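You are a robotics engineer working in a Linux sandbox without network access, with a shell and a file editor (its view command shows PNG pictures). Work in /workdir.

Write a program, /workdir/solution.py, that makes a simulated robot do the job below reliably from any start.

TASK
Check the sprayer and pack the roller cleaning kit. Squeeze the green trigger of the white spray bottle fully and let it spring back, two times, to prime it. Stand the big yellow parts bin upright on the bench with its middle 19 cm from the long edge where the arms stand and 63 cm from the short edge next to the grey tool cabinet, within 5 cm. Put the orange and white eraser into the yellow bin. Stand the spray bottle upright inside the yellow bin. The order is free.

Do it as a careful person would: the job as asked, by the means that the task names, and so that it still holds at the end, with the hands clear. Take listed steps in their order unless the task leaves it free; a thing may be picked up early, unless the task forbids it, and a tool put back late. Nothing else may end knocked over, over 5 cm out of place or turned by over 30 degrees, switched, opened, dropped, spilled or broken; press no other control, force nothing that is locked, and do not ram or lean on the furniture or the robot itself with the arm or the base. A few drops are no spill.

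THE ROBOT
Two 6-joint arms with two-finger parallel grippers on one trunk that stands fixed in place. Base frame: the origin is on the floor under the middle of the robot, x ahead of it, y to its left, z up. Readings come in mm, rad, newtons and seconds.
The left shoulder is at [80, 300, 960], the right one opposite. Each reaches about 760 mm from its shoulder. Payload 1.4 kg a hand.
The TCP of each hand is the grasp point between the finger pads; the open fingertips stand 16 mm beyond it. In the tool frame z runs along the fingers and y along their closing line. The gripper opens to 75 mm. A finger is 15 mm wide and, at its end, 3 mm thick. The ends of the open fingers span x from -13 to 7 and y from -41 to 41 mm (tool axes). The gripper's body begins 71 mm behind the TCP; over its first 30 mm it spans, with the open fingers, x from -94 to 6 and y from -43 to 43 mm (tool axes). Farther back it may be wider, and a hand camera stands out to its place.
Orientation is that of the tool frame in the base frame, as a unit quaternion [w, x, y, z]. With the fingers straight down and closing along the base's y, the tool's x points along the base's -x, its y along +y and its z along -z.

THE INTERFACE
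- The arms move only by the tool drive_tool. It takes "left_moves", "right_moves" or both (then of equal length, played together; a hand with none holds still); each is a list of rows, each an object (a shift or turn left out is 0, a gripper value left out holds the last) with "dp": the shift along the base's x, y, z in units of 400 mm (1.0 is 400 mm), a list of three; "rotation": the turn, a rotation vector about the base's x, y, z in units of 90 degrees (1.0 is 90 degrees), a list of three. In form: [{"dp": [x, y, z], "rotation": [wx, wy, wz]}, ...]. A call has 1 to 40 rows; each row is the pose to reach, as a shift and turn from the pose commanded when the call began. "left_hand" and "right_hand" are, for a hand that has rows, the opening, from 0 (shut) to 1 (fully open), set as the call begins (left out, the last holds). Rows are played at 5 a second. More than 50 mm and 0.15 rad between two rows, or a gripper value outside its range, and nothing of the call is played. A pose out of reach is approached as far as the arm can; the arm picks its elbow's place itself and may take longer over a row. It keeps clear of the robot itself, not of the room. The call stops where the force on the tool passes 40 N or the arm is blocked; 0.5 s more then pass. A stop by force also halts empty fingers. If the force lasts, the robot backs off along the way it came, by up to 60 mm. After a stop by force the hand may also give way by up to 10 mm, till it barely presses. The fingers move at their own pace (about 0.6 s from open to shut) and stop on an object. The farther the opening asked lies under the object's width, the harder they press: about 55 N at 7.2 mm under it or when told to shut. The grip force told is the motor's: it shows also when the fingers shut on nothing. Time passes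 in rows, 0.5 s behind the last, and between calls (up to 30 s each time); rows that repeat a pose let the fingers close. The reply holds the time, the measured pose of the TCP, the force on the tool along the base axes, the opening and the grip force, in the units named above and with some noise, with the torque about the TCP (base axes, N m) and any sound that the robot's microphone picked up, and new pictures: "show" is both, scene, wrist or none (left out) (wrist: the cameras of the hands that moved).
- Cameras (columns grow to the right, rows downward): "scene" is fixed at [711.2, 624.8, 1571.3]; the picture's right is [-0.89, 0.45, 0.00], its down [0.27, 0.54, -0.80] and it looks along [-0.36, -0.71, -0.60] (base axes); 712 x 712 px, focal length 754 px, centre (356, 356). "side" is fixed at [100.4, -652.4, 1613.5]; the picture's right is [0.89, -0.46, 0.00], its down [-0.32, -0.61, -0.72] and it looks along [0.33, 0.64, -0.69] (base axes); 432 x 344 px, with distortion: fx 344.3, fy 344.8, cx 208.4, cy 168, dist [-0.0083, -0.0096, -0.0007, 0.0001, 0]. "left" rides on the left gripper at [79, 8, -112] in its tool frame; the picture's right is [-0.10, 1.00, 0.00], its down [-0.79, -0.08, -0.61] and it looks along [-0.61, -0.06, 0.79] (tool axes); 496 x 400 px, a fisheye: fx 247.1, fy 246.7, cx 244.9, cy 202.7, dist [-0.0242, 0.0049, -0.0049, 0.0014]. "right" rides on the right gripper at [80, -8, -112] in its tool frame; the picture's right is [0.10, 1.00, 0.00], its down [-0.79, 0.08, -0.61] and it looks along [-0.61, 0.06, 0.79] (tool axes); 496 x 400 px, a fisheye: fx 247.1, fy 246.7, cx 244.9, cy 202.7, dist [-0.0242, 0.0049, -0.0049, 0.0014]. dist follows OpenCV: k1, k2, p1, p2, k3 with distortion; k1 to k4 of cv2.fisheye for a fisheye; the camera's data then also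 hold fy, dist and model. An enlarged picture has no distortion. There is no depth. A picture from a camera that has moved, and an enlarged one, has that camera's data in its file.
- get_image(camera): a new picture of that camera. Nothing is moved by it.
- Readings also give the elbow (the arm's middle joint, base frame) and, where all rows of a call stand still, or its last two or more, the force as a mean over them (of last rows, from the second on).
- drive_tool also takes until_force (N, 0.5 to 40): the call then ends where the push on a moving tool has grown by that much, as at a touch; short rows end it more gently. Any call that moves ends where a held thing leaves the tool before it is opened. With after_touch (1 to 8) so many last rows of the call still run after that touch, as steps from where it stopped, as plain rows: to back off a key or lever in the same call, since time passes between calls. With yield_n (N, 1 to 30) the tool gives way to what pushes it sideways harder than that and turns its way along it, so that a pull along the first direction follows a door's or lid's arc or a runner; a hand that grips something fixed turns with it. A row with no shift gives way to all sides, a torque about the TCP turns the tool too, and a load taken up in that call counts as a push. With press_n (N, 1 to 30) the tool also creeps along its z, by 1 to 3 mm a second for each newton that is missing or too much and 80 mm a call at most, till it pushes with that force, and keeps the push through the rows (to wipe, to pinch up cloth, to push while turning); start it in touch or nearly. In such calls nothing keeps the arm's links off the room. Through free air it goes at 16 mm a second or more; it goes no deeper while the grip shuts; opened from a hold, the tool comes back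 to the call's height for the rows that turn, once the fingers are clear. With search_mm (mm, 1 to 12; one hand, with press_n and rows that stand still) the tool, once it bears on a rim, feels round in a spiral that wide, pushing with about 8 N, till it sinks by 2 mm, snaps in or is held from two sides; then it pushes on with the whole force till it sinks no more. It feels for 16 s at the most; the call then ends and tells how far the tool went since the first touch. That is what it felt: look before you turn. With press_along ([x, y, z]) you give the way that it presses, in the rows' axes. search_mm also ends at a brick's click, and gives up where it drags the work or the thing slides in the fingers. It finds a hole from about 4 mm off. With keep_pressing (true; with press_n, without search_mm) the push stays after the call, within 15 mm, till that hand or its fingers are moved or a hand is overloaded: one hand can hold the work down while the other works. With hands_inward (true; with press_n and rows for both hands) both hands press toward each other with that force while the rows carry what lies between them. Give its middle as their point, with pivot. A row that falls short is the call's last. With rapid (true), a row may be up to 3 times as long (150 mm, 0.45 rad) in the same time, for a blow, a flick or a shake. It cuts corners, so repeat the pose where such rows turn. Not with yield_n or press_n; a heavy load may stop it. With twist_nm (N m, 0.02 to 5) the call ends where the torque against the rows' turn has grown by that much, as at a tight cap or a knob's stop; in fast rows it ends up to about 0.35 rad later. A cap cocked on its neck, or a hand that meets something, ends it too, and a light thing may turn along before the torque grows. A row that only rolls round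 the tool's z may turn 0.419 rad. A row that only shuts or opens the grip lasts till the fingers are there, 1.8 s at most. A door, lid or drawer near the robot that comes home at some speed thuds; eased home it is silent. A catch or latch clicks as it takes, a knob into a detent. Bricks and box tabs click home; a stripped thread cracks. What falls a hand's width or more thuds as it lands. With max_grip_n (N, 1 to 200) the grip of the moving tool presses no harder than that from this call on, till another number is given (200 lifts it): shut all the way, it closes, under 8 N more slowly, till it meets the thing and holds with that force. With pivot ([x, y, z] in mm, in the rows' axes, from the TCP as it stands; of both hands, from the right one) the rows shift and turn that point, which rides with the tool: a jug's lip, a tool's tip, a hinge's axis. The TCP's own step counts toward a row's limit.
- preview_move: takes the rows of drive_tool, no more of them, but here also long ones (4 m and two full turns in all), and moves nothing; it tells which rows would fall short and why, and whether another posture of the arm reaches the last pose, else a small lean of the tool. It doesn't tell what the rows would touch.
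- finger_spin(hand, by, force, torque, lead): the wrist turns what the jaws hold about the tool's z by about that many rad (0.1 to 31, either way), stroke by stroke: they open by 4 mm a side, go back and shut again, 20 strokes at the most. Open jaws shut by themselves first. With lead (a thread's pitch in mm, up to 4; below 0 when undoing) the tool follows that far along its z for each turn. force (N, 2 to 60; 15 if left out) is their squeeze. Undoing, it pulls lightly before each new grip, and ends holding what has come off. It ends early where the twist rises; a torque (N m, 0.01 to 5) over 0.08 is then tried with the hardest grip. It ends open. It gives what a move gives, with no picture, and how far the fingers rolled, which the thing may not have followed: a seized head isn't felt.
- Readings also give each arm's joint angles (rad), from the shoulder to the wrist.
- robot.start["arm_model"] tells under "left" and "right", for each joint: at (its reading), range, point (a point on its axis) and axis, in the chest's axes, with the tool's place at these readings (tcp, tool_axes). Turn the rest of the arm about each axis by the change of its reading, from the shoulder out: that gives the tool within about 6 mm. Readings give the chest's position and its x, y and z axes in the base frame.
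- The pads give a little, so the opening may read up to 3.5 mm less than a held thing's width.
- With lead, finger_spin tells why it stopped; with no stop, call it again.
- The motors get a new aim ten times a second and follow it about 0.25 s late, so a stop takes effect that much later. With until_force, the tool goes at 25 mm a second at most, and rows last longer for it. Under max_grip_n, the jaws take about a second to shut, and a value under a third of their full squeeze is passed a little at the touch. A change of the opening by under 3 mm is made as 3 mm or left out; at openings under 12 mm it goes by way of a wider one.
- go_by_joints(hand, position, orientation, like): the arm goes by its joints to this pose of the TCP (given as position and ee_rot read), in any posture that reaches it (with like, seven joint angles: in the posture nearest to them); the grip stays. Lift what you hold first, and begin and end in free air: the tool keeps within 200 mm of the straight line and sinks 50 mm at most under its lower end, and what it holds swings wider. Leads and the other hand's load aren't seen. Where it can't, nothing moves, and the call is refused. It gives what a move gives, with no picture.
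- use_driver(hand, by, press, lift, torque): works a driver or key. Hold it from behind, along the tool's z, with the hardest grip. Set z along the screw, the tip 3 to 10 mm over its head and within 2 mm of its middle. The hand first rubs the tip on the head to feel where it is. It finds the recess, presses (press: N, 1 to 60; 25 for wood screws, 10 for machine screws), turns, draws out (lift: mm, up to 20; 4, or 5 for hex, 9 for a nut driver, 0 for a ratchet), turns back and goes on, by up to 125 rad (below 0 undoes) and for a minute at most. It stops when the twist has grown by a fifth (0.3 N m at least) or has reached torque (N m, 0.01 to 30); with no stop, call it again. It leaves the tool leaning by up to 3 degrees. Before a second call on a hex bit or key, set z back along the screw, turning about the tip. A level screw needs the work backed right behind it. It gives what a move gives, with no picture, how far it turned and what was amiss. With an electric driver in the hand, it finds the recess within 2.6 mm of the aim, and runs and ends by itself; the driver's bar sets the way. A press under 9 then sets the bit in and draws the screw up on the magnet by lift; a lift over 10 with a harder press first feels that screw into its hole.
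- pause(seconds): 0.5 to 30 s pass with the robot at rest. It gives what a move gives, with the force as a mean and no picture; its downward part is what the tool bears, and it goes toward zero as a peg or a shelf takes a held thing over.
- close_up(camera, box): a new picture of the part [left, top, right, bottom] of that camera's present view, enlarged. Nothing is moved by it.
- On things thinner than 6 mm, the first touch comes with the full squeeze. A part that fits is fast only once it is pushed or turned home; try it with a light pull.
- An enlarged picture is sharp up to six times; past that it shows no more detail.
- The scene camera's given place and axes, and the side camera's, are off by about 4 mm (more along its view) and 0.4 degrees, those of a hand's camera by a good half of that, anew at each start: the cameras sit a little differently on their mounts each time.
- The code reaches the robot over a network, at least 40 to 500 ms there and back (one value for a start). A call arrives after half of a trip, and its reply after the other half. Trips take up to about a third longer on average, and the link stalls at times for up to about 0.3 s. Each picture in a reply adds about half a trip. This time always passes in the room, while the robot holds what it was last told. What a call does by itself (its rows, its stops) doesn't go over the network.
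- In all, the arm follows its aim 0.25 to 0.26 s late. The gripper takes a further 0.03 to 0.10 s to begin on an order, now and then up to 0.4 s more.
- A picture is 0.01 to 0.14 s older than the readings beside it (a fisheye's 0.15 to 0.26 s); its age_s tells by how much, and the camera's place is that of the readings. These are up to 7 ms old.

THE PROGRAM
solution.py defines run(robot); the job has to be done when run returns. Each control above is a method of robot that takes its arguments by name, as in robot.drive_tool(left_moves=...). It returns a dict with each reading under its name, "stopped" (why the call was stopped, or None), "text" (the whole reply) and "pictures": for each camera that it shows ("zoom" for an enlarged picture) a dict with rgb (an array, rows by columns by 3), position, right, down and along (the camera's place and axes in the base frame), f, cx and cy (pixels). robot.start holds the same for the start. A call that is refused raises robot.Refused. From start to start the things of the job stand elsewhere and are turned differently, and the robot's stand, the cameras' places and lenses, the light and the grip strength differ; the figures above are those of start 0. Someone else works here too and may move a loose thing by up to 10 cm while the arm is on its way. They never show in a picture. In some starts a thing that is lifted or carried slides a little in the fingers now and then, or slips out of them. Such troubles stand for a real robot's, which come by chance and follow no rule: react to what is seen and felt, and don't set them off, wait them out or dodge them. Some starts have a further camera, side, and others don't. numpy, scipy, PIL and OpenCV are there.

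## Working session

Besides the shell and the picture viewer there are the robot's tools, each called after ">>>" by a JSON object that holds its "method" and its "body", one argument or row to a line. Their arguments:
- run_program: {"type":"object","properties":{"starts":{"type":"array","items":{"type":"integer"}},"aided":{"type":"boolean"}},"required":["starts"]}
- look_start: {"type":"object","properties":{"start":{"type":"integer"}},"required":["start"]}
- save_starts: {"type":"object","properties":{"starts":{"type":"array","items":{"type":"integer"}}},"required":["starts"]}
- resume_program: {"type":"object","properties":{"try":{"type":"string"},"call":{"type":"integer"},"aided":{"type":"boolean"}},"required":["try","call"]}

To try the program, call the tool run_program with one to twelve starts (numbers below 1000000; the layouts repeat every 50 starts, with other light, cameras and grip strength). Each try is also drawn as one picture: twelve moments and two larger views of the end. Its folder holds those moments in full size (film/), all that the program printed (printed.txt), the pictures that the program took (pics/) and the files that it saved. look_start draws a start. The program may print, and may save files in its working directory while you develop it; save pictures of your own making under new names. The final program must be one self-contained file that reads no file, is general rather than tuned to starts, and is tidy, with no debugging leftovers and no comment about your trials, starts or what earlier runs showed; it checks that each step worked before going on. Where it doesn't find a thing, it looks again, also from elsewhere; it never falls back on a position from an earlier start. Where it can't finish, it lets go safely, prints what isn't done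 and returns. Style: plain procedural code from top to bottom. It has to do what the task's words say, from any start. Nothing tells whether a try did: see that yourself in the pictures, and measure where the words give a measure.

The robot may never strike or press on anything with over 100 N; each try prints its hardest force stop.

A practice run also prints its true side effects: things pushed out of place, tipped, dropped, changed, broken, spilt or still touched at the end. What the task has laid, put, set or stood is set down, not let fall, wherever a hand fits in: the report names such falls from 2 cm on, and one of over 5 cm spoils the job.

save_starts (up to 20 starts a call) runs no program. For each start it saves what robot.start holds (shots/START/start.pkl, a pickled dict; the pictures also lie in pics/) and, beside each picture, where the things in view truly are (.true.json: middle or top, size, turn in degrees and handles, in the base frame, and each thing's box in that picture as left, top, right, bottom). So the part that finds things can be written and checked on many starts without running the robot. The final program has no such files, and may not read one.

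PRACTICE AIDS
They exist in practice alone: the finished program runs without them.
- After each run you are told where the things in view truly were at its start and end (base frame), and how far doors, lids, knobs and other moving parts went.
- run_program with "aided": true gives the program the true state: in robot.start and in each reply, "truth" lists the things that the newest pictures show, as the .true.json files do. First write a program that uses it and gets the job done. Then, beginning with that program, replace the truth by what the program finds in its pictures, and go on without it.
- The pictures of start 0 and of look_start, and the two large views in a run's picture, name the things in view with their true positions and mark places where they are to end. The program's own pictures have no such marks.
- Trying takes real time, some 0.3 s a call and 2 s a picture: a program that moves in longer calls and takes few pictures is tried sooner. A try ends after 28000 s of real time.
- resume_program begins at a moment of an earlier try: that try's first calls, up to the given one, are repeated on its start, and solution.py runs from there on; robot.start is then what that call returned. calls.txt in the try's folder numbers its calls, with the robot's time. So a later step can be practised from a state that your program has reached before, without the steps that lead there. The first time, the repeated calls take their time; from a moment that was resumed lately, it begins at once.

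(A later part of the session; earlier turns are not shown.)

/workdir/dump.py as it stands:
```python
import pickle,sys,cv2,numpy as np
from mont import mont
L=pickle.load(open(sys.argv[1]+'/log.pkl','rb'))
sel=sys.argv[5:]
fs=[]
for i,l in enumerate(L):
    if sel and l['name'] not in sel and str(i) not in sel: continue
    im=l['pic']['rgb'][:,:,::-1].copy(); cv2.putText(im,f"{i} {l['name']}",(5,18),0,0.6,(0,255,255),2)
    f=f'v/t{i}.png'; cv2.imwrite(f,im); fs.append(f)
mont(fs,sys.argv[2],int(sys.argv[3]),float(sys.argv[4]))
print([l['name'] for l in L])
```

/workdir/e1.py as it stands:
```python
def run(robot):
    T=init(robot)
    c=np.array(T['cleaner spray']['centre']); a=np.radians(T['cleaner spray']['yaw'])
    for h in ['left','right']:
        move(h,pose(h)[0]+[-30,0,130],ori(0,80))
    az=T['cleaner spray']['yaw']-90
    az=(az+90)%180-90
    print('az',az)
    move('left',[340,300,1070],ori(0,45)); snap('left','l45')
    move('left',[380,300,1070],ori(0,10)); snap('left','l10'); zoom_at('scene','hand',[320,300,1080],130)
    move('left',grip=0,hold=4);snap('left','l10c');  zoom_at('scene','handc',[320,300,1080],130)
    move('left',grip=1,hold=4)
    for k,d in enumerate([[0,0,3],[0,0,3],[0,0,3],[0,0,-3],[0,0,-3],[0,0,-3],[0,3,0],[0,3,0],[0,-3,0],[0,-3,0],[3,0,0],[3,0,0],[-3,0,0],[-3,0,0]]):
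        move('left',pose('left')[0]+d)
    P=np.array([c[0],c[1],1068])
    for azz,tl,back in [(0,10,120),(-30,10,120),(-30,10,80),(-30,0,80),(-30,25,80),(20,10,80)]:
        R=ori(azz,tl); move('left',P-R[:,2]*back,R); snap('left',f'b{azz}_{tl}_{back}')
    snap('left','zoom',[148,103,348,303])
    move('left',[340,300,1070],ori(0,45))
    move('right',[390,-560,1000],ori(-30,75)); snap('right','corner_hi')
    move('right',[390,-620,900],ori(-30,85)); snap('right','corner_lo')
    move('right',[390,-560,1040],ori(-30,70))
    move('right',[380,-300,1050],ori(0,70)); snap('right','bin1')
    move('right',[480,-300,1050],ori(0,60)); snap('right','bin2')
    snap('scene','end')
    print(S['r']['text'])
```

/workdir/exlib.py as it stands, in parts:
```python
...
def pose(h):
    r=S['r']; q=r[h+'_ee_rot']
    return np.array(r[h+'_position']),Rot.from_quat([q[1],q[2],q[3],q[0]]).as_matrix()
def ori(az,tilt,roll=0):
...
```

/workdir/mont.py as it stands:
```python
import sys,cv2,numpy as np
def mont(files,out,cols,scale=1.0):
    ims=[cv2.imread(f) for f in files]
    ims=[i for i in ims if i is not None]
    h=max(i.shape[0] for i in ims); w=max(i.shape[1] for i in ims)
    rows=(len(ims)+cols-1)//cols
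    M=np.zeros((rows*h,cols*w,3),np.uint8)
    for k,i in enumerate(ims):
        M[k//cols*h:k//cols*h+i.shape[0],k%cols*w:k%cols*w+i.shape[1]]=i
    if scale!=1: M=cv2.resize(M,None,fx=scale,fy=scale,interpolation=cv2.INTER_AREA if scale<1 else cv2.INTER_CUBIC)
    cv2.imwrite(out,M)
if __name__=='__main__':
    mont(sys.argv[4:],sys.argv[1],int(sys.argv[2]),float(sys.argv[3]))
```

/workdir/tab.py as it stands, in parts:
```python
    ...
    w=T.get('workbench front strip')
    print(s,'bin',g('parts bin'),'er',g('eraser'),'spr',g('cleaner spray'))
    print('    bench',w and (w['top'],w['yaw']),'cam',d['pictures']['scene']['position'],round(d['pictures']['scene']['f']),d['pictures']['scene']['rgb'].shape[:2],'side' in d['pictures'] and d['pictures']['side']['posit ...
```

View /workdir/v/a.png

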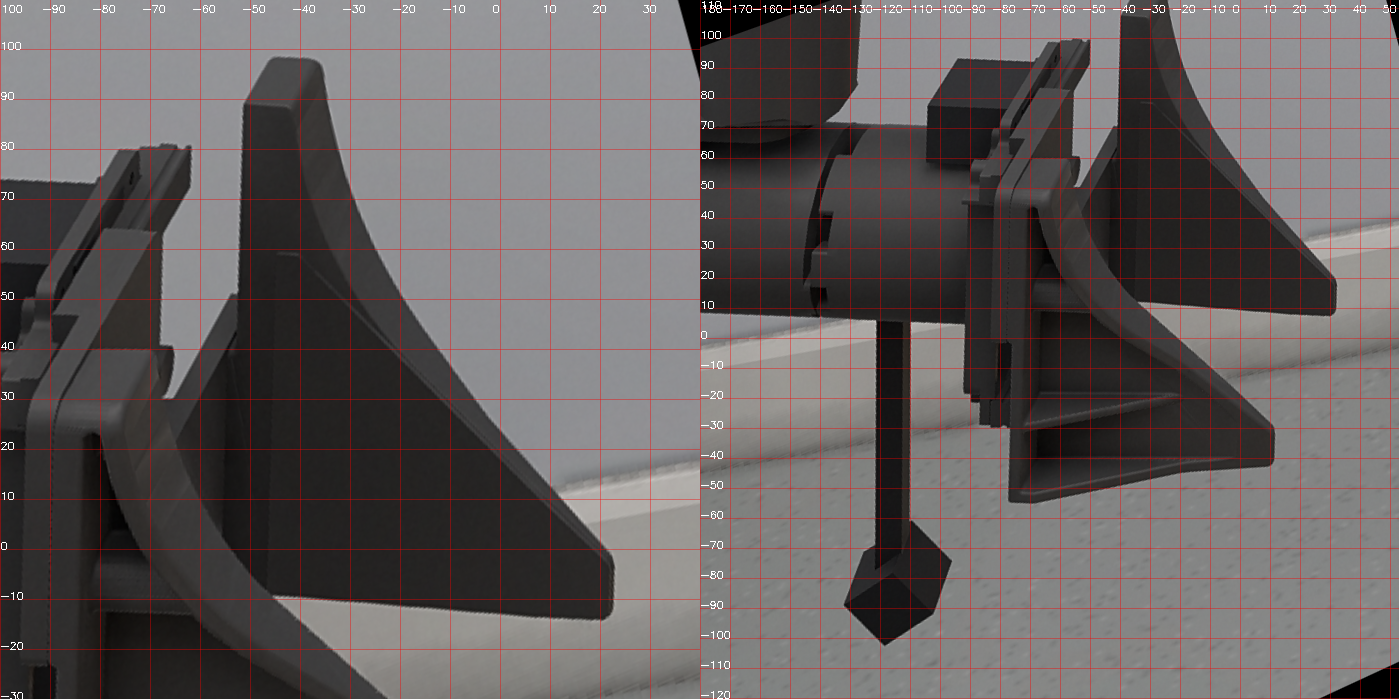

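View /workdir/v/b.png

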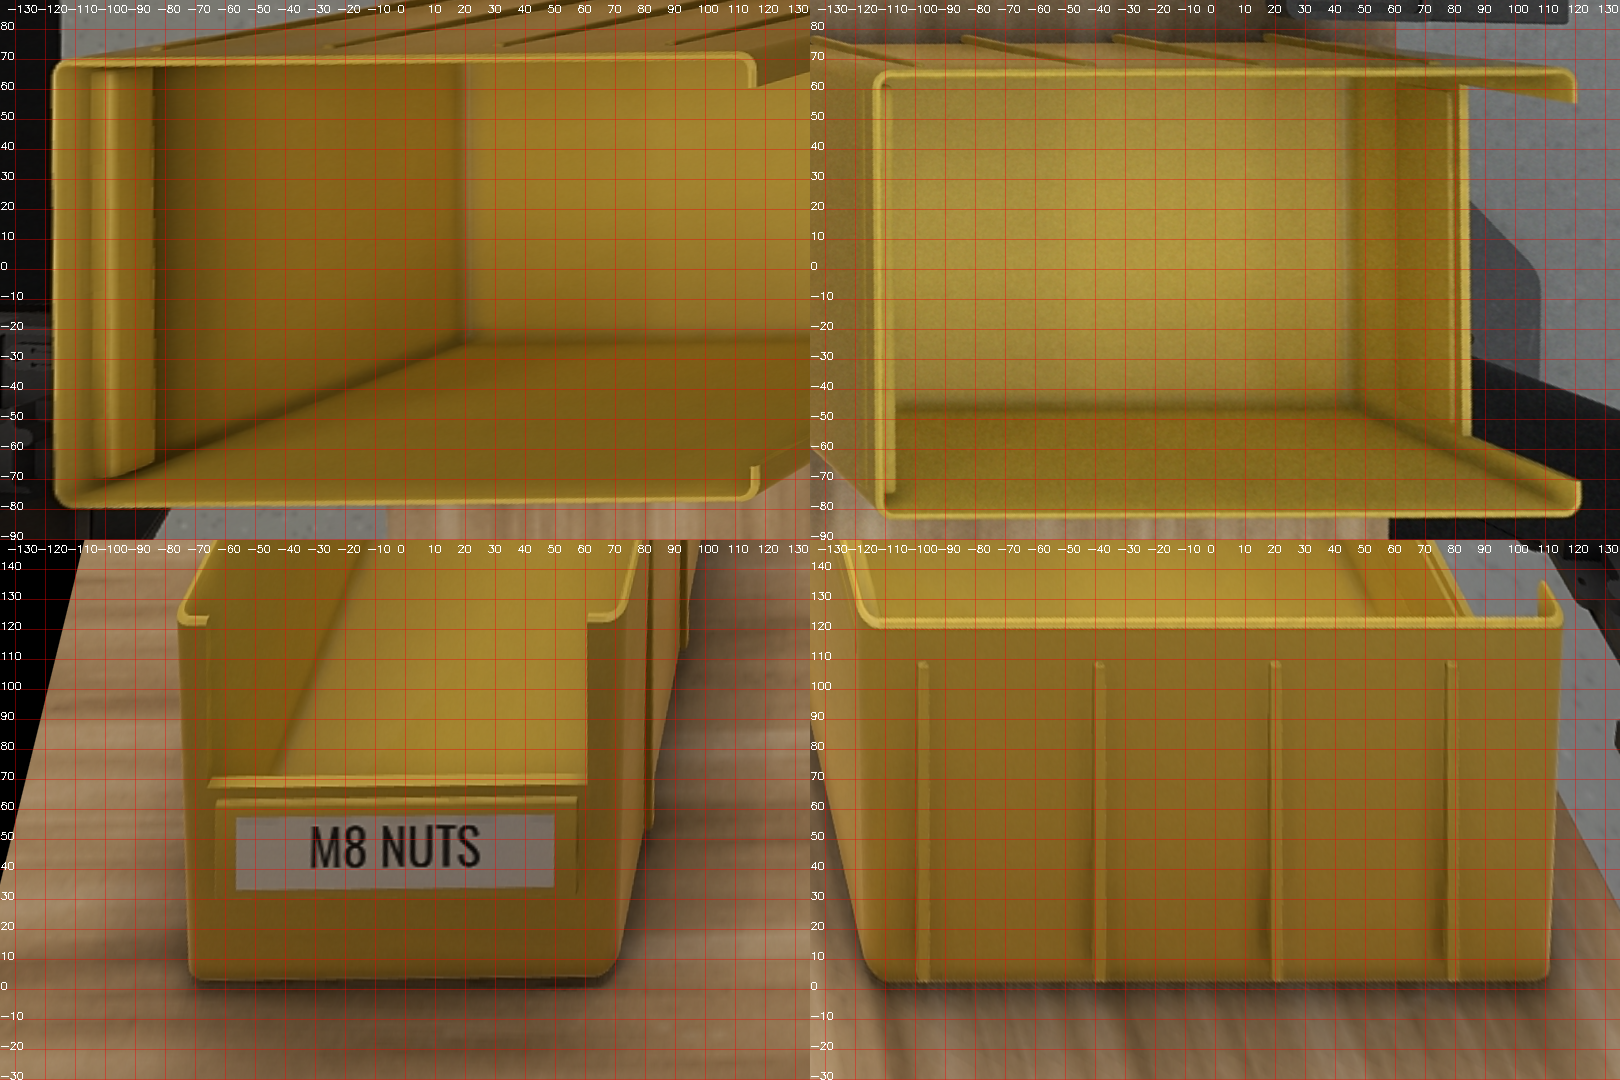

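```bash
cd /workdir
python3 - <<'E'
import pickle,cv2,numpy as np,glob
import matplotlib
E
python3 - <<'E'
import pickle,cv2,numpy as np,glob
pics=[]
for s in range(20):
    d=pickle.load(open(f'/workdir/shots/{s}/start.pkl','rb'))
    for c,p in d['pictures'].items(): pics.append((s,c,p['rgb']))
H=np.zeros((4,500,500),np.float32)
for s,c,rgb in pics:
    x=cv2.GaussianBlur(rgb,(0,0),0.8).astype(np.float32)+6
    a=np.log(x[...,0]/x[...,1]).ravel(); b=np.log(x[...,1]/x[...,2]).ravel()
    h,_,_=np.histogram2d(b,a,bins=500,range=[[-0.8,1.9],[-1.2,1.5]])
    H[0 if c in('scene','side') else 1]+=h
out=[]
for k in range(2):
    im=cv2.applyColorMap(np.uint8(np.clip(np.log1p(H[k])*28,0,255)),cv2.COLORMAP_INFERNO)[::-1].copy()
    im=cv2.resize(im,None,fx=1.5,fy=1.5)
    for v in np.arange(-1.2,1.5,0.2):
        x=int((v+1.2)/2.7*750); im[:,x]=im[:,x]//2+40; cv2.putText(im,'%.1f'%v,(x,745),0,0.4,(255,255,255))
    for v in np.arange(-0.6,1.9,0.2):
        y=749-int((v+.8)/2.7*750); im[y]=im[y]//2+40; cv2.putText(im,'%.1f'%v,(0,y),0,0.4,(255,255,255))
    out.append(im)
cv2.imwrite('/workdir/v/a.png',np.hstack(out))
E
```

```text
Traceback (most recent call last):
  File "<stdin>", line 2, in <module>
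ModuleNotFoundError: No module named 'matplotlib'
```

View /workdir/v/a.png

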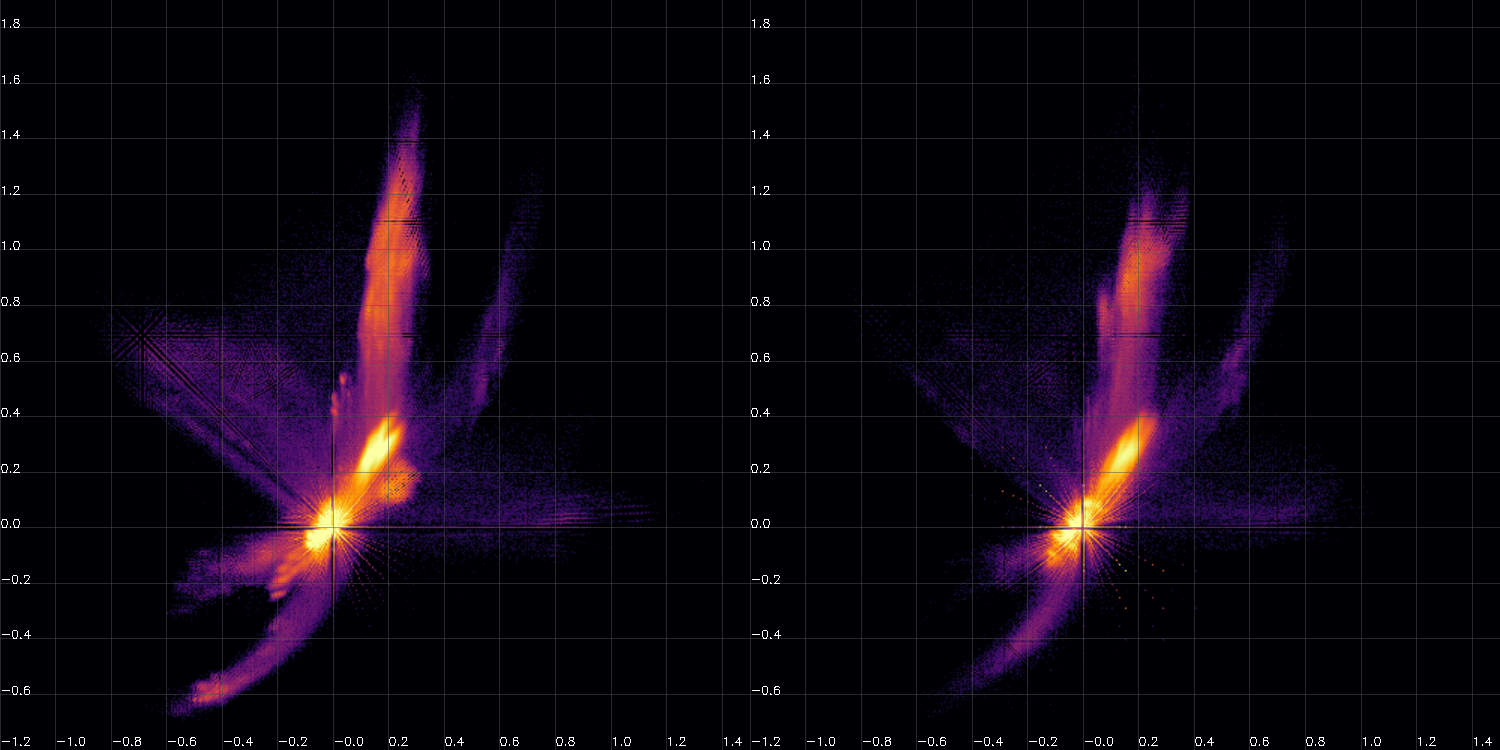

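```bash
cd /workdir; mkdir -p src; cat > src/p1_head.py <<'E'
"""Prime the spray bottle and pack it, with the eraser, into the yellow parts bin.

Lengths are in mm and angles in degrees unless a name says otherwise. A pose is a 4 x 4
matrix in the base frame. Things are found by fitting coloured solid models to the pictures.
"""
import cv2
import numpy as np
from scipy.spatial import ConvexHull
from scipy.spatial.transform import Rotation

BENCH_Z = 860.0
GOAL_FROM_LONG_EDGE = 190.0
GOAL_FROM_SHORT_EDGE = 630.0
UP = np.array([0.0, 0.0, 1.0])


# ---------------------------------------------------------------- poses

def turn(vector):
    """Rotation matrix of a rotation vector given in degrees."""
    return Rotation.from_rotvec(np.radians(np.asarray(vector, float))).as_matrix()


def turn_vector(matrix):
    return np.degrees(Rotation.from_matrix(matrix).as_rotvec())


def make_pose(position, axes=np.eye(3)):
    pose = np.eye(4)
    pose[:3, :3] = axes
    pose[:3, 3] = position
    return pose


def shifted(pose, shift):
    return make_pose(pose[:3, 3] + shift, pose[:3, :3])


def apply(pose, points):
    return np.asarray(points, float) @ pose[:3, :3].T + pose[:3, 3]


def unit(vectors):
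    return vectors / np.maximum(np.linalg.norm(vectors, axis=-1, keepdims=True), 1e-9)


def heading(vector):
    return float(np.degrees(np.arctan2(vector[1], vector[0])))


def direction(azimuth):
    return turn(UP * azimuth)[:, 0]


def wrap(angle, period=360.0):
    return (angle + period / 2) % period - period / 2


def lean(pose):
    """How far a thing's own z axis is from the vertical."""
    return float(np.degrees(np.arccos(np.clip(pose[2, 2], -1, 1))))


def hand_axes(azimuth, dip, roll=0.0):
    """Tool axes with the fingers pointing along azimuth, dip below the horizon."""
    return turn(UP * azimuth) @ turn([0, 90 + dip, 0]) @ turn(UP * roll)

E
cat > src/p2_models.py <<'E'

# ---------------------------------------------------------------- solid models

def box(x0, x1, y0, y1, z0, z1):
    return [(x, y, z) for x in (x0, x1) for y in (y0, y1) for z in (z0, z1)]


def prism(profile, half_width):
    return [(x, y, z) for x, z in profile for y in (-half_width, half_width)]


def ring(half_x, half_y, z, power=1.0):
    angles = np.linspace(0, 2 * np.pi, 20, endpoint=False)
    cos, sin = np.cos(angles), np.sin(angles)
    return list(zip(half_x * np.sign(cos) * np.abs(cos) ** power,
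                    half_y * np.sign(sin) * np.abs(sin) ** power, [z] * 20))


def make_model(parts, colour=None, spacing=3.0):
    """A union of convex parts, each (points, paint): 1 has the colour, 0 has not, 2 has it in places."""
    planes, starts, edges = [], [], []
    for points, paint in parts:
        hull = ConvexHull(np.array(points, float))
        starts.append(sum(map(len, planes)))
        planes.append(np.unique(hull.equations.round(5), axis=0))
        for face, others in enumerate(hull.neighbors):
            for other in others[others > face]:
                normals = hull.equations[[face, other], :3]
                if normals[0] @ normals[1] > 0.9999 or paint == 2:
                    continue
                a, b = hull.points[np.intersect1d(hull.simplices[face], hull.simplices[other])]
                count = max(1, round(np.linalg.norm(b - a) / spacing))
                edges += [(a + (b - a) * (k + 0.5) / count, unit(b - a), *normals) for k in range(count)]
    painted = np.vstack([points for points, paint in parts if paint == 1] or [parts[0][0]])
    middle = (painted.min(0) + painted.max(0)) / 2
    return {"planes": np.vstack(planes), "starts": starts, "edges": np.array(edges), "colour": colour,
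            "paints": np.array([paint for _, paint in parts]), "middle": middle,
            "radius": np.linalg.norm(painted - middle, axis=1).max()}


def bin_model():
    """The parts bin: origin under its middle, the low front wall toward +x."""
    def tapered(points):
        return [(x * (1 - 0.04 * (1 - z / 125)), y * (1 - 0.06 * (1 - z / 125)), z) for x, y, z in points]
    parts = [box(-115.5, 115.5, -73, 73, 0, 3), box(-116.5, -114, -72, 72, 0, 125),
             box(114, 116.5, -72, 72, 0, 70)]
    for side in (-1, 1):
        parts += [box(-114, 114, side * 72, side * 74.5, 0, 125),
                  box(114, 116.5, side * 63.5, side * 72, 0, 125)]
    label = box(115, 117.5, -55, 55, 32, 57)
    return make_model([(tapered(p), 1) for p in parts] + [(tapered(label), 0)], "yellow", 8.0)


def sprayer_model():
    """The spray bottle: origin under its neck, the nozzle toward +x."""
    green = [ring(16.6, 16.6, 205.5) + ring(16.6, 16.6, 224.5),
             ring(11, 11, 224) + ring(11, 11, 240),
             box(44, 58, -7.5, 7.5, 250.5, 265.5),
             prism([(29.5, 248), (39, 248), (46.7, 220), (39.5, 220)], 6.5),
             prism([(39.5, 220), (46.7, 220), (43.5, 199.5), (38.5, 199.5)], 6.5)]
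    white = [prism([(-36, 243), (-29, 262), (-24, 266), (42, 270), (44, 268), (44, 247), (13, 237.5),
                    (-19, 235.5)], 11),
             prism([(-36, 243), (-19, 235.5), (-35, 224.5), (-39, 225), (-41, 229)], 11),
             ring(13.5, 13.5, 182) + ring(13.5, 13.5, 206),
             ring(13.5, 13.5, 182) + ring(50, 28, 120, 0.8) + ring(52, 29, 100, 0.8)]
    labelled = ring(52, 29, 100, 0.8) + ring(52, 29, 0, 0.8)
    return make_model([(p, 1) for p in green] + [(p, 0) for p in white] + [(labelled, 2)], "green", 2.0)


def eraser_model():
    """The eraser: origin under its middle, the white end toward +x."""
    return make_model([(box(-31, 10, -11, 11, 0, 12), 1), (box(10, 31, -10.6, 10.6, 0.3, 11.7), 0)],
                      "orange", 2.0)


def hand_model(opening):
    """The fingers and the gripper's body in the tool frame, a little larger than they are."""
    parts = [box(-96, 9, -56, 56, -100, -58)]
    for side in (-1, 1):
        inner = side * (opening / 2 - 1.5)
        parts.append(box(-8, 9, inner, inner + side * 7, 17, 18) + box(-92, 9, inner, inner + side * 24, -60, -59))
    return make_model([(p, 0) for p in parts], spacing=100.0)


def cast(model, origin, rays):
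    """Paint (-1 for none) and distance of what each ray meets first, in the model's frame."""
    normals = model["planes"][:, :3]
    slope = rays @ normals.T
    slope[np.abs(slope) < 1e-9] = 1e-9
    reach = -(normals @ origin + model["planes"][:, 3]) / slope
    enter = np.maximum.reduceat(np.where(slope < 0, reach, -np.inf), model["starts"], axis=1)
    leave = np.minimum.reduceat(np.where(slope > 0, reach, np.inf), model["starts"], axis=1)
    enter[(enter > leave) | (leave < 0)] = np.inf
    distance = enter.min(1)
    return np.where(np.isfinite(distance), model["paints"][enter.argmin(1)], -1), distance


BIN = bin_model()
SPRAYER = sprayer_model()
ERASER = eraser_model()

E
cat > src/p3_vision.py <<'E'

# ---------------------------------------------------------------- pictures

def make_view(picture, tool=None, opening=75.0):
    """A picture with its camera's axes, its colour scores (over 0 on the colour) and the hand in it."""
    view = dict(picture)
    view["axes"] = Rotation.from_matrix(np.array([picture[k] for k in ("right", "down", "along")])).as_matrix()
    view["position"] = np.array(picture["position"], float)
    view["tool"] = tool
    view["hand"] = None if tool is None else hand_model(opening)
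    rgb = cv2.GaussianBlur(picture["rgb"].astype(np.float32), (0, 0), 0.8) + 6
    red, yellow = np.log(rgb[..., 0] / rgb[..., 1]), np.log(rgb[..., 1] / rgb[..., 2])
    view["yellow"] = np.minimum.reduce([yellow - 0.53, 2 * (0.43 - red), 2 * (red + 0.02)])
    view["orange"] = np.minimum(red - 0.38, yellow - 0.25)
    view["green"] = np.minimum(-red - 0.19, yellow - 0.12)
    view["wood"] = np.minimum.reduce([red + yellow - 0.23, 2 * (0.52 - yellow), 2 * (0.36 - red), 2 * yellow - red])
    return view


def lens(view, radius):
    """Radial distortion: of the angle for a fisheye, else of its tangent."""
    k = view.get("dist")
    if k is None:
        return radius
    terms = k if view.get("model") == "fisheye" else (k[0], k[1], k[4])
    return radius * (1 + sum(term * radius ** (2 * n + 2) for n, term in enumerate(terms)))


def project(view, points):
    """Pixels (column, row) of points; far outside the picture for points behind the camera."""
    local = (np.asarray(points, float) - view["position"]) @ view["axes"].T
    angle = np.arctan2(np.linalg.norm(local[..., :2], axis=-1), local[..., 2])[..., None]
    radius = np.minimum(angle, 1.4) if view.get("model") == "fisheye" else np.tan(np.minimum(angle, 1.1))
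    offset = unit(local[..., :2]) * lens(view, radius)
    return offset * [view["f"], view.get("fy", view["f"])] + [view["cx"] - 0.5, view["cy"] - 0.5]


def sight(view, pixels):
    """Unit rays through pixels."""
    offset = (np.asarray(pixels, float) - [view["cx"] - 0.5, view["cy"] - 0.5]) / [view["f"], view.get("fy", view["f"])]
    seen = np.linalg.norm(offset, axis=-1, keepdims=True)
    radius = seen.copy()
    for _ in range(5):
        radius += seen - lens(view, radius)
    angle = radius if view.get("model") == "fisheye" else np.arctan(radius)
    return np.concatenate([unit(offset) * np.sin(angle), np.cos(angle)], axis=-1) @ view["axes"]


def on_level(view, pixels, z):
    """Where the rays through pixels meet the height z; far away where they do not."""
    rays = sight(view, pixels)
    reach = (z - view["position"][2]) / np.where(np.abs(rays[..., 2:]) < 1e-6, 1e-6, rays[..., 2:])
    return view["position"] + rays * np.where(reach > 0, reach, 1e5)


def in_sight(view, pixels, distance):
    """Which pixels lie in the picture and show that distance without the own hand in front."""
    height, width = view["rgb"].shape[:2]
    clear = (pixels > 1).all(1) & (pixels < [width - 2, height - 2]).all(1)
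    if view.get("model") == "fisheye":
        clear &= np.linalg.norm(pixels - [view["cx"], view["cy"]], axis=1) < 1.04 * view["f"]
    if view["hand"] is not None:
        origin = apply(np.linalg.inv(view["tool"]), view["position"])
        clear &= cast(view["hand"], origin, sight(view, pixels) @ view["tool"][:3, :3])[1] >= distance
    return clear


def sample(image, pixels):
    return cv2.remap(image, pixels[..., 0].astype(np.float32), pixels[..., 1].astype(np.float32),
                     cv2.INTER_LINEAR, borderMode=cv2.BORDER_REPLICATE)


def pixel_size(view, point):
    return np.linalg.norm(point - view["position"]) / view["f"]


# ---------------------------------------------------------------- fitting a model to pictures

def render(view, model, pose, pixels):
    origin = apply(np.linalg.inv(pose), view["position"])
    return cast(model, origin, sight(view, pixels) @ pose[:3, :3])


def pixel_grid(centre, step, half_count):
    offsets = np.arange(-half_count, half_count + 1) * step
    return np.stack(np.meshgrid(offsets + centre[0], offsets + centre[1]), axis=-1)


def overlap(view, model, pose):
    """Samples of the colour in both model and picture, in the model alone, and in the picture alone."""
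    middle = apply(pose, model["middle"])
    step = 1.2 * model["radius"] / pixel_size(view, middle) / 35
    grid = pixel_grid(project(view, middle), step, 35)
    paint, distance = render(view, model, pose, grid.reshape(-1, 2))
    distance = np.where(paint < 0, np.linalg.norm(middle - view["position"]), distance)
    usable = in_sight(view, grid.reshape(-1, 2), distance) & (paint != 2)
    seen = sample(view[model["colour"]], grid).ravel() > 0
    near = cv2.dilate((paint == 1).reshape(71, 71).astype(np.uint8), np.ones((13, 13))).ravel() > 0
    return np.array([(usable & seen & (paint == 1)).sum(), (usable & ~seen & (paint == 1)).sum(),
                     (usable & seen & near & (paint != 1)).sum()])


def agreement(views, model, pose):
    """From 0 to 1: how well the model at this pose covers its colour in the pictures."""
    both, missing, extra = sum(overlap(view, model, pose) for view in views)
    return both / (both + missing + extra + 5)


def outline(view, model, pose):
    """Visible points on the border of the model's colour, with the picture's direction out of it."""
    origin = apply(np.linalg.inv(pose), view["position"])
    points, tangents, first, second = model["edges"].transpose(1, 0, 2)
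    facing = np.minimum(((points - origin) * first).sum(1), ((points - origin) * second).sum(1)) < 0
    points, tangents = points[facing], tangents[facing]
    across = unit(np.cross(tangents, points - origin))
    distance = np.linalg.norm(points - origin, axis=1)
    paint_a, reach_a = cast(model, origin, unit(points - 0.04 * across - origin))
    paint_b, reach_b = cast(model, origin, unit(points + 0.04 * across - origin))
    border = ((paint_a == 1) != (paint_b == 1)) & (paint_a != 2) & (paint_b != 2)
    border &= np.minimum(reach_a, reach_b) > distance - 1.5
    pixels = project(view, apply(pose, points))
    border &= in_sight(view, pixels, distance)
    along = unit(project(view, apply(pose, points + 0.1 * tangents)) - pixels)
    normals = np.c_[along[:, 1], -along[:, 0]]
    outward = project(view, apply(pose, points + across * np.where(paint_a == 1, 0.1, -0.1)[:, None])) - pixels
    normals *= np.sign((outward * normals).sum(1))[:, None]
    return points[border], pixels[border], normals[border]


def border_offsets(score, pixels, normals, reach):
    """How far along each normal the colour's nearest border lies; nan where there is none."""
    steps = np.linspace(-reach, reach, 2 * int(min(40, reach * 1.5) + 2) + 1)
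    values = sample(score, pixels[:, None] + steps[:, None] * normals[:, None])
    falls = (values[:, :-1] > 0) & (values[:, 1:] <= 0)
    places = steps[:-1] + (steps[1] - steps[0]) * values[:, :-1] / np.maximum(values[:, :-1] - values[:, 1:], 1e-6)
    places = np.where(falls, places, np.inf)
    nearest = places[np.arange(len(places)), np.abs(places).argmin(1)]
    return np.where(np.isfinite(nearest), nearest, np.nan)


def nudged(pose, change, about):
    """The pose shifted by change[:3] and turned by change[3:] about a point of the thing."""
    axes = turn(change[3:]) @ pose[:3, :3]
    return make_pose(apply(pose, about) + change[:3] - axes @ about, axes)


def refine(views, model, pose, prior, leeway, reach):
    """Pull the model's outline onto the colour's border, from reach mm off.

    leeway holds how far the three shifts and three turns are expected to differ from prior.
    """
    about = model["middle"]
    for span in reach * np.array([1, 1, 0.7, 0.5, 0.35, 0.25, 0.15, 0.15]):
        rows, offsets = [np.diag(1 / np.asarray(leeway, float))], []
        offsets.append(np.r_[apply(prior, about) - apply(pose, about),
                             turn_vector(prior[:3, :3] @ pose[:3, :3].T)] / leeway)
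        for view in views:
            points, pixels, normals = outline(view, model, pose)
            if len(points) < 8:
                continue
            size = pixel_size(view, apply(pose, about))
            search = max(span / size, 2.5)
            gaps = border_offsets(view[model["colour"]], pixels, normals, search)
            found = np.isfinite(gaps)
            slopes = np.array([((project(view, apply(nudged(pose, change, about), points)) - pixels) * normals).sum(1)
                               for change in 0.1 * np.eye(6)]).T / 0.1
            noise = 1.5 * max(1.0, 0.01 * model["radius"] / size)
            weight = 1 / noise / np.sqrt(1 + (gaps[found] / (0.3 * search)) ** 2)
            rows.append(slopes[found] * weight[:, None])
            offsets.append(gaps[found] * weight)
        pose = nudged(pose, np.linalg.lstsq(np.vstack(rows), np.concatenate(offsets), rcond=None)[0], about)
    return pose

E
cat > dev.py <<'E'
import pickle,cv2,numpy as np,glob,json,os
for f in sorted(glob.glob('/workdir/src/p[0-9]*.py')): exec(compile(open(f).read(),f,'exec'))
def true_pose(T,name,z=860):
    t=T[name]; c=np.array([*t['centre'][:2],z])
    if name=='cleaner spray':
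        y=t['yaw']+180; return make_pose(c-3*direction(y),turn(UP*y))
    return make_pose(c,turn(UP*(t['yaw']-(90 if name=='parts bin' else 0))))
def toolpose(r,h):
    q=r[h+'_ee_rot']; return make_pose(r[h+'_position'],Rotation.from_quat([q[1],q[2],q[3],q[0]]).as_matrix())
def draw(view,model,pose,k=1,crop=True,txt='',size=360):
    im=view['rgb'][:,:,::-1].copy()
    pts,pix,nrm=outline(view,model,pose)
    if crop:
        m=apply(pose,model['middle']); c=project(view,m); h=1.3*model['radius']/pixel_size(view,m)
        k=size/(2*h); A=np.array([[k,0,size/2-k*c[0]],[0,k,size/2-k*c[1]]]); im=cv2.warpAffine(im,A,(size,size),flags=cv2.INTER_CUBIC); pix=pix*k+A[:,2]
    for p in pix: cv2.circle(im,tuple(int(round(x*8)) for x in p),6,(255,0,255),-1,cv2.LINE_AA,3)
    cv2.putText(im,txt,(3,14),0,0.5,(0,255,255),1)
    return im
def grid(ims,out,cols):
    h=max(i.shape[0] for i in ims); w=max(i.shape[1] for i in ims)
    M=np.zeros(((len(ims)+cols-1)//cols*h,cols*w,3),np.uint8)
    for k,i in enumerate(ims): M[k//cols*h:k//cols*h+i.shape[0],k%cols*w:k%cols*w+i.shape[1]]=i
    cv2.imwrite(out,M)
def shot_truth(s):
    T={}
    for f in glob.glob(f'/workdir/shots/{s}/pics/*.true.json'):
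        for t in json.load(open(f))['things']: T[t['name']]=t
    return T
np.set_printoptions(precision=1,suppress=True,linewidth=200)
E
cat > t1.py <<'E'
from dev import *
import time
ims=[]
for s in [0,1,6,7,8,14]:
    d=pickle.load(open(f'runs/003_start{s}/z.pkl','rb'))
    v=make_view(d['scenehead']); P0=true_pose(d['truth'],'cleaner spray')
    t=time.time()
    P=refine([v],SPRAYER,P0,P0,[30,30,10,0.5,0.5,20],20)
    print(s,(P-P0)[:3,3],turn_vector(P[:3,:3]@P0[:3,:3].T),agreement([v],SPRAYER,P),time.time()-t)
    ims.append(draw(v,SPRAYER,P,txt=str(s),size=400))
L=pickle.load(open('runs/004_start7/log.pkl','rb')); T=shot_truth(7); P0=true_pose(T,'cleaner spray')
for i in [0,1,5,6,7,8,9,10,11]:
    l=L[i]; tool=toolpose(l['r'],'left'); v=make_view(l['pic'],tool)
    P=refine([v],SPRAYER,P0,P0,[30,30,30,5,5,20],20)
    m=SPRAYER['middle']
    print(l['name'],apply(P,m)-apply(P0,m),turn_vector(P[:3,:3]@P0[:3,:3].T),'tool',turn_vector(P[:3,:3]@P0[:3,:3].T)@tool[:3,:3],agreement([v],SPRAYER,P))
    if i in (0,6,7,8,9,11): ims.append(draw(v,SPRAYER,P,txt=l['name'],size=400))
grid(ims,'v/a.png',4)
P0=true_pose(T,'parts bin')
for i in [12,14,15]:
    l=L[i]; tool=toolpose(l['r'],'right'); v=make_view(l['pic'],tool)
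    P=refine([v],BIN,P0,P0,[30,30,30,5,5,20],30)
    E=P@np.linalg.inv(P0)
    print(l['name'],'at tcp',apply(E,tool[:3,3])-tool[:3,3],turn_vector(E[:3,:3]),'tool',turn_vector(E[:3,:3])@tool[:3,:3],agreement([v],BIN,P))
E
python3 t1.py
```

```text
0 [-10.7 -11.7 -21.4] [-0.5  0.4  2. ] 0.9018789144050104 0.1041269302368164
1 [10.6 16.7 -0.9] [-0.   0.3  0.8] 0.9038817005545287 0.08906960487365723
6 [-10.6   1.   -4.6] [-0.   0.4 -0.5] 0.9086378737541528 0.08541011810302734
7 [-2.8 19.6 -6.9] [ 0.2 -0.5 -1.7] 0.9128205128205128 0.09233546257019043
8 [-10.4  19.8  -5.9] [ 0.6  0.5 -0.5] 0.9211711711711712 0.08390307426452637
14 [-4.2 -0.8  8.2] [ 0.2 -0.1  0.4] 0.9345637583892618 0.0854640007019043
l45 [22.5  0.7 19.5] [-2.8 -0.2  5.6] tool [-2.  -0.2 -5.9] 0.9054982817869416
l10 [19.  -3.5 29.9] [-3.6 -4.4  6.8] tool [-6.  -4.4 -4.7] 0.8311036789297659
b0_10_120 [20.9 -2.4 26.8] [-4.2 -6.3  6.1] tool [-5.3 -6.3 -5.2] 0.7743589743589744
b-30_10_120 [ 1.6 -1.6 16.9] [-5.8 -4.5  6.2] tool [-5.5 -6.8 -3.9] 0.872093023255814
b-30_10_80 [-0.2 -4.7 16.4] [-7.4 -5.1  7.7] tool [-6.8 -8.1 -5.2] 0.8769497400346621
b-30_0_80 [-3.3 -2.  17.3] [-4.8 -2.5  6.2] tool [-6.3 -4.5 -2.8] 0.8665447897623401
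b-30_25_80 [ 1.9 -3.6 13.6] [-4.2 -2.6  6.1] tool [-4.5 -4.4 -4.7] 0.8723776223776224
b20_10_80 [ 2.1  0.6 16.6] [-2.9 -2.6  0.1] tool [ 0.6 -1.5 -3.6] 0.8996350364963503
zoom [ 0.1  0.2 16.7] [-3.6 -3.8  0.9] tool [-0.1 -2.4 -4.8] 0.9060283687943262
corner_hi at tcp [-5.4 12.4 -5. ] [-0.3  1.3 -1.1] tool [1.2 0.9 0.8] 0.9879518072289156
bin1 at tcp [-1.5 -2.6 -2.3] [-0.8  2.9  0.3] tool [ 0.6  3.  -0.5] 0.9825174825174825
bin2 at tcp [-0.1 -1.7 -4.2] [-0.5  2.8  0.1] tool [ 0.4  2.8 -0.3] 0.9823413996075867
```

View /workdir/v/a.png

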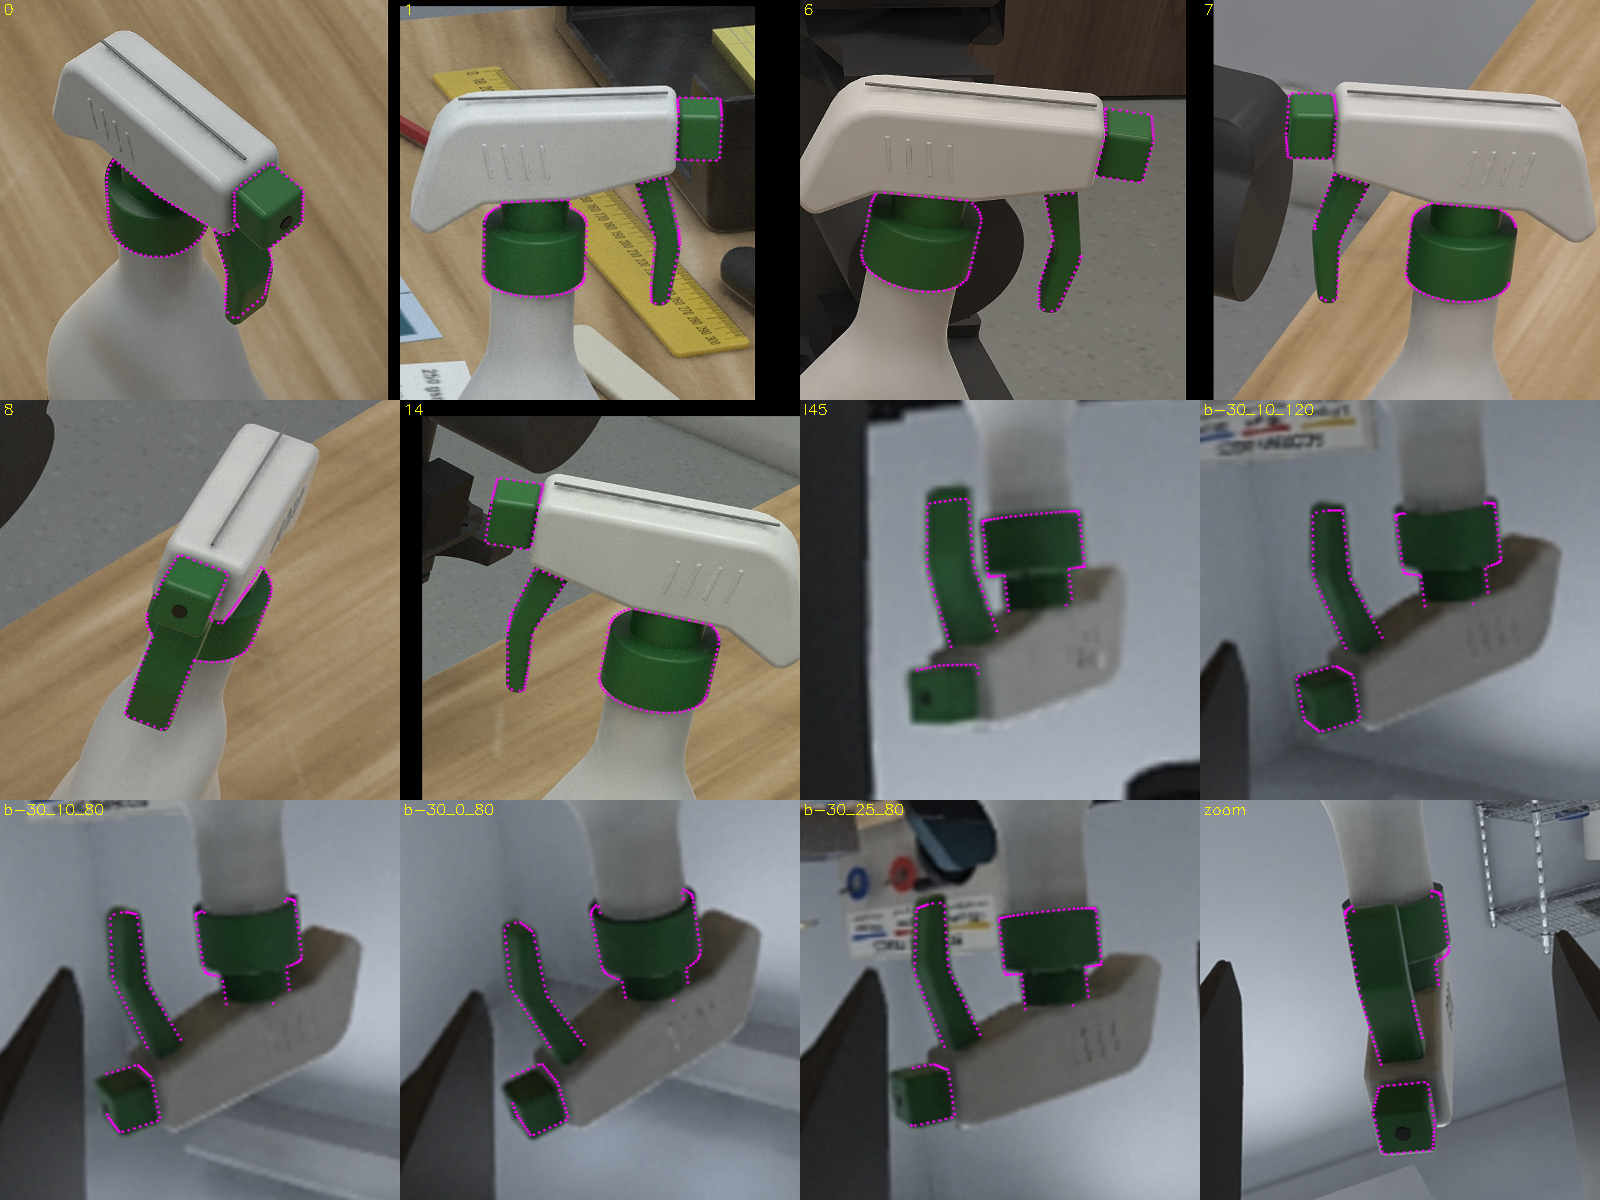

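```bash
cd /workdir; cat > t2.py <<'E'
from dev import *
ims=[]
for s in range(20):
    d=pickle.load(open(f'shots/{s}/start.pkl','rb'))
    for h in ['left']:
        tool=toolpose(d,h); v=make_view(d['pictures'][h],tool)
        if s<8: print(s,apply(np.linalg.inv(tool),v['position']),(v['axes']@tool[:3,:3])[2]*100,v['f'],v['cx'],v['cy'],v['rgb'].shape,v['dist']*100)
        Z,Y=np.meshgrid(np.arange(30,-30,-1/3),np.arange(-55,55,1/3),indexing='ij')
        P=apply(tool,np.stack([7+0*Y,Y,Z],-1)); im=sample(v['rgb'][:,:,::-1].copy(),project(v,P))
        im=np.uint8(np.clip(im*1.6,0,255))
        for y in (-37.5,37.5): im[:,int((y+55)*3)]=(0,0,255)
        im[int((30-16)*3)]=(0,0,255)
        ims.append(im)
grid(ims,'v/a.png',5)
E
python3 t2.py
```

```text
0 [  79.6    7.5 -112.3] [-60.9  -5.9  79.1] 247.1 244.9 202.7 (400, 496, 3) [-2.4  0.5 -0.5  0.1]
1 [  80.     8.  -112.4] [-60.7  -5.8  79.2] 247.1 244.9 202.7 (400, 496, 3) [-2.4  0.5 -0.5  0.1]
2 [  80.1    7.5 -112.4] [-60.9  -6.   79.1] 247.1 244.9 202.7 (400, 496, 3) [-2.4  0.5 -0.5  0.1]
3 [  80.     7.7 -112.4] [-61.   -5.9  79. ] 247.1 244.9 202.7 (400, 496, 3) [-2.4  0.5 -0.5  0.1]
4 [  79.3    7.2 -112.2] [-61.1  -5.9  79. ] 247.1 244.9 202.7 (400, 496, 3) [-2.4  0.5 -0.5  0.1]
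5 [  79.7    7.1 -112.9] [-60.8  -5.9  79.2] 247.1 244.9 202.7 (400, 496, 3) [-2.4  0.5 -0.5  0.1]
6 [  79.7    7.7 -112.5] [-61.1  -5.8  78.9] 247.1 244.9 202.7 (400, 496, 3) [-2.4  0.5 -0.5  0.1]
7 [  79.7    7.7 -112.2] [-60.7  -6.1  79.3] 247.1 244.9 202.7 (400, 496, 3) [-2.4  0.5 -0.5  0.1]
```

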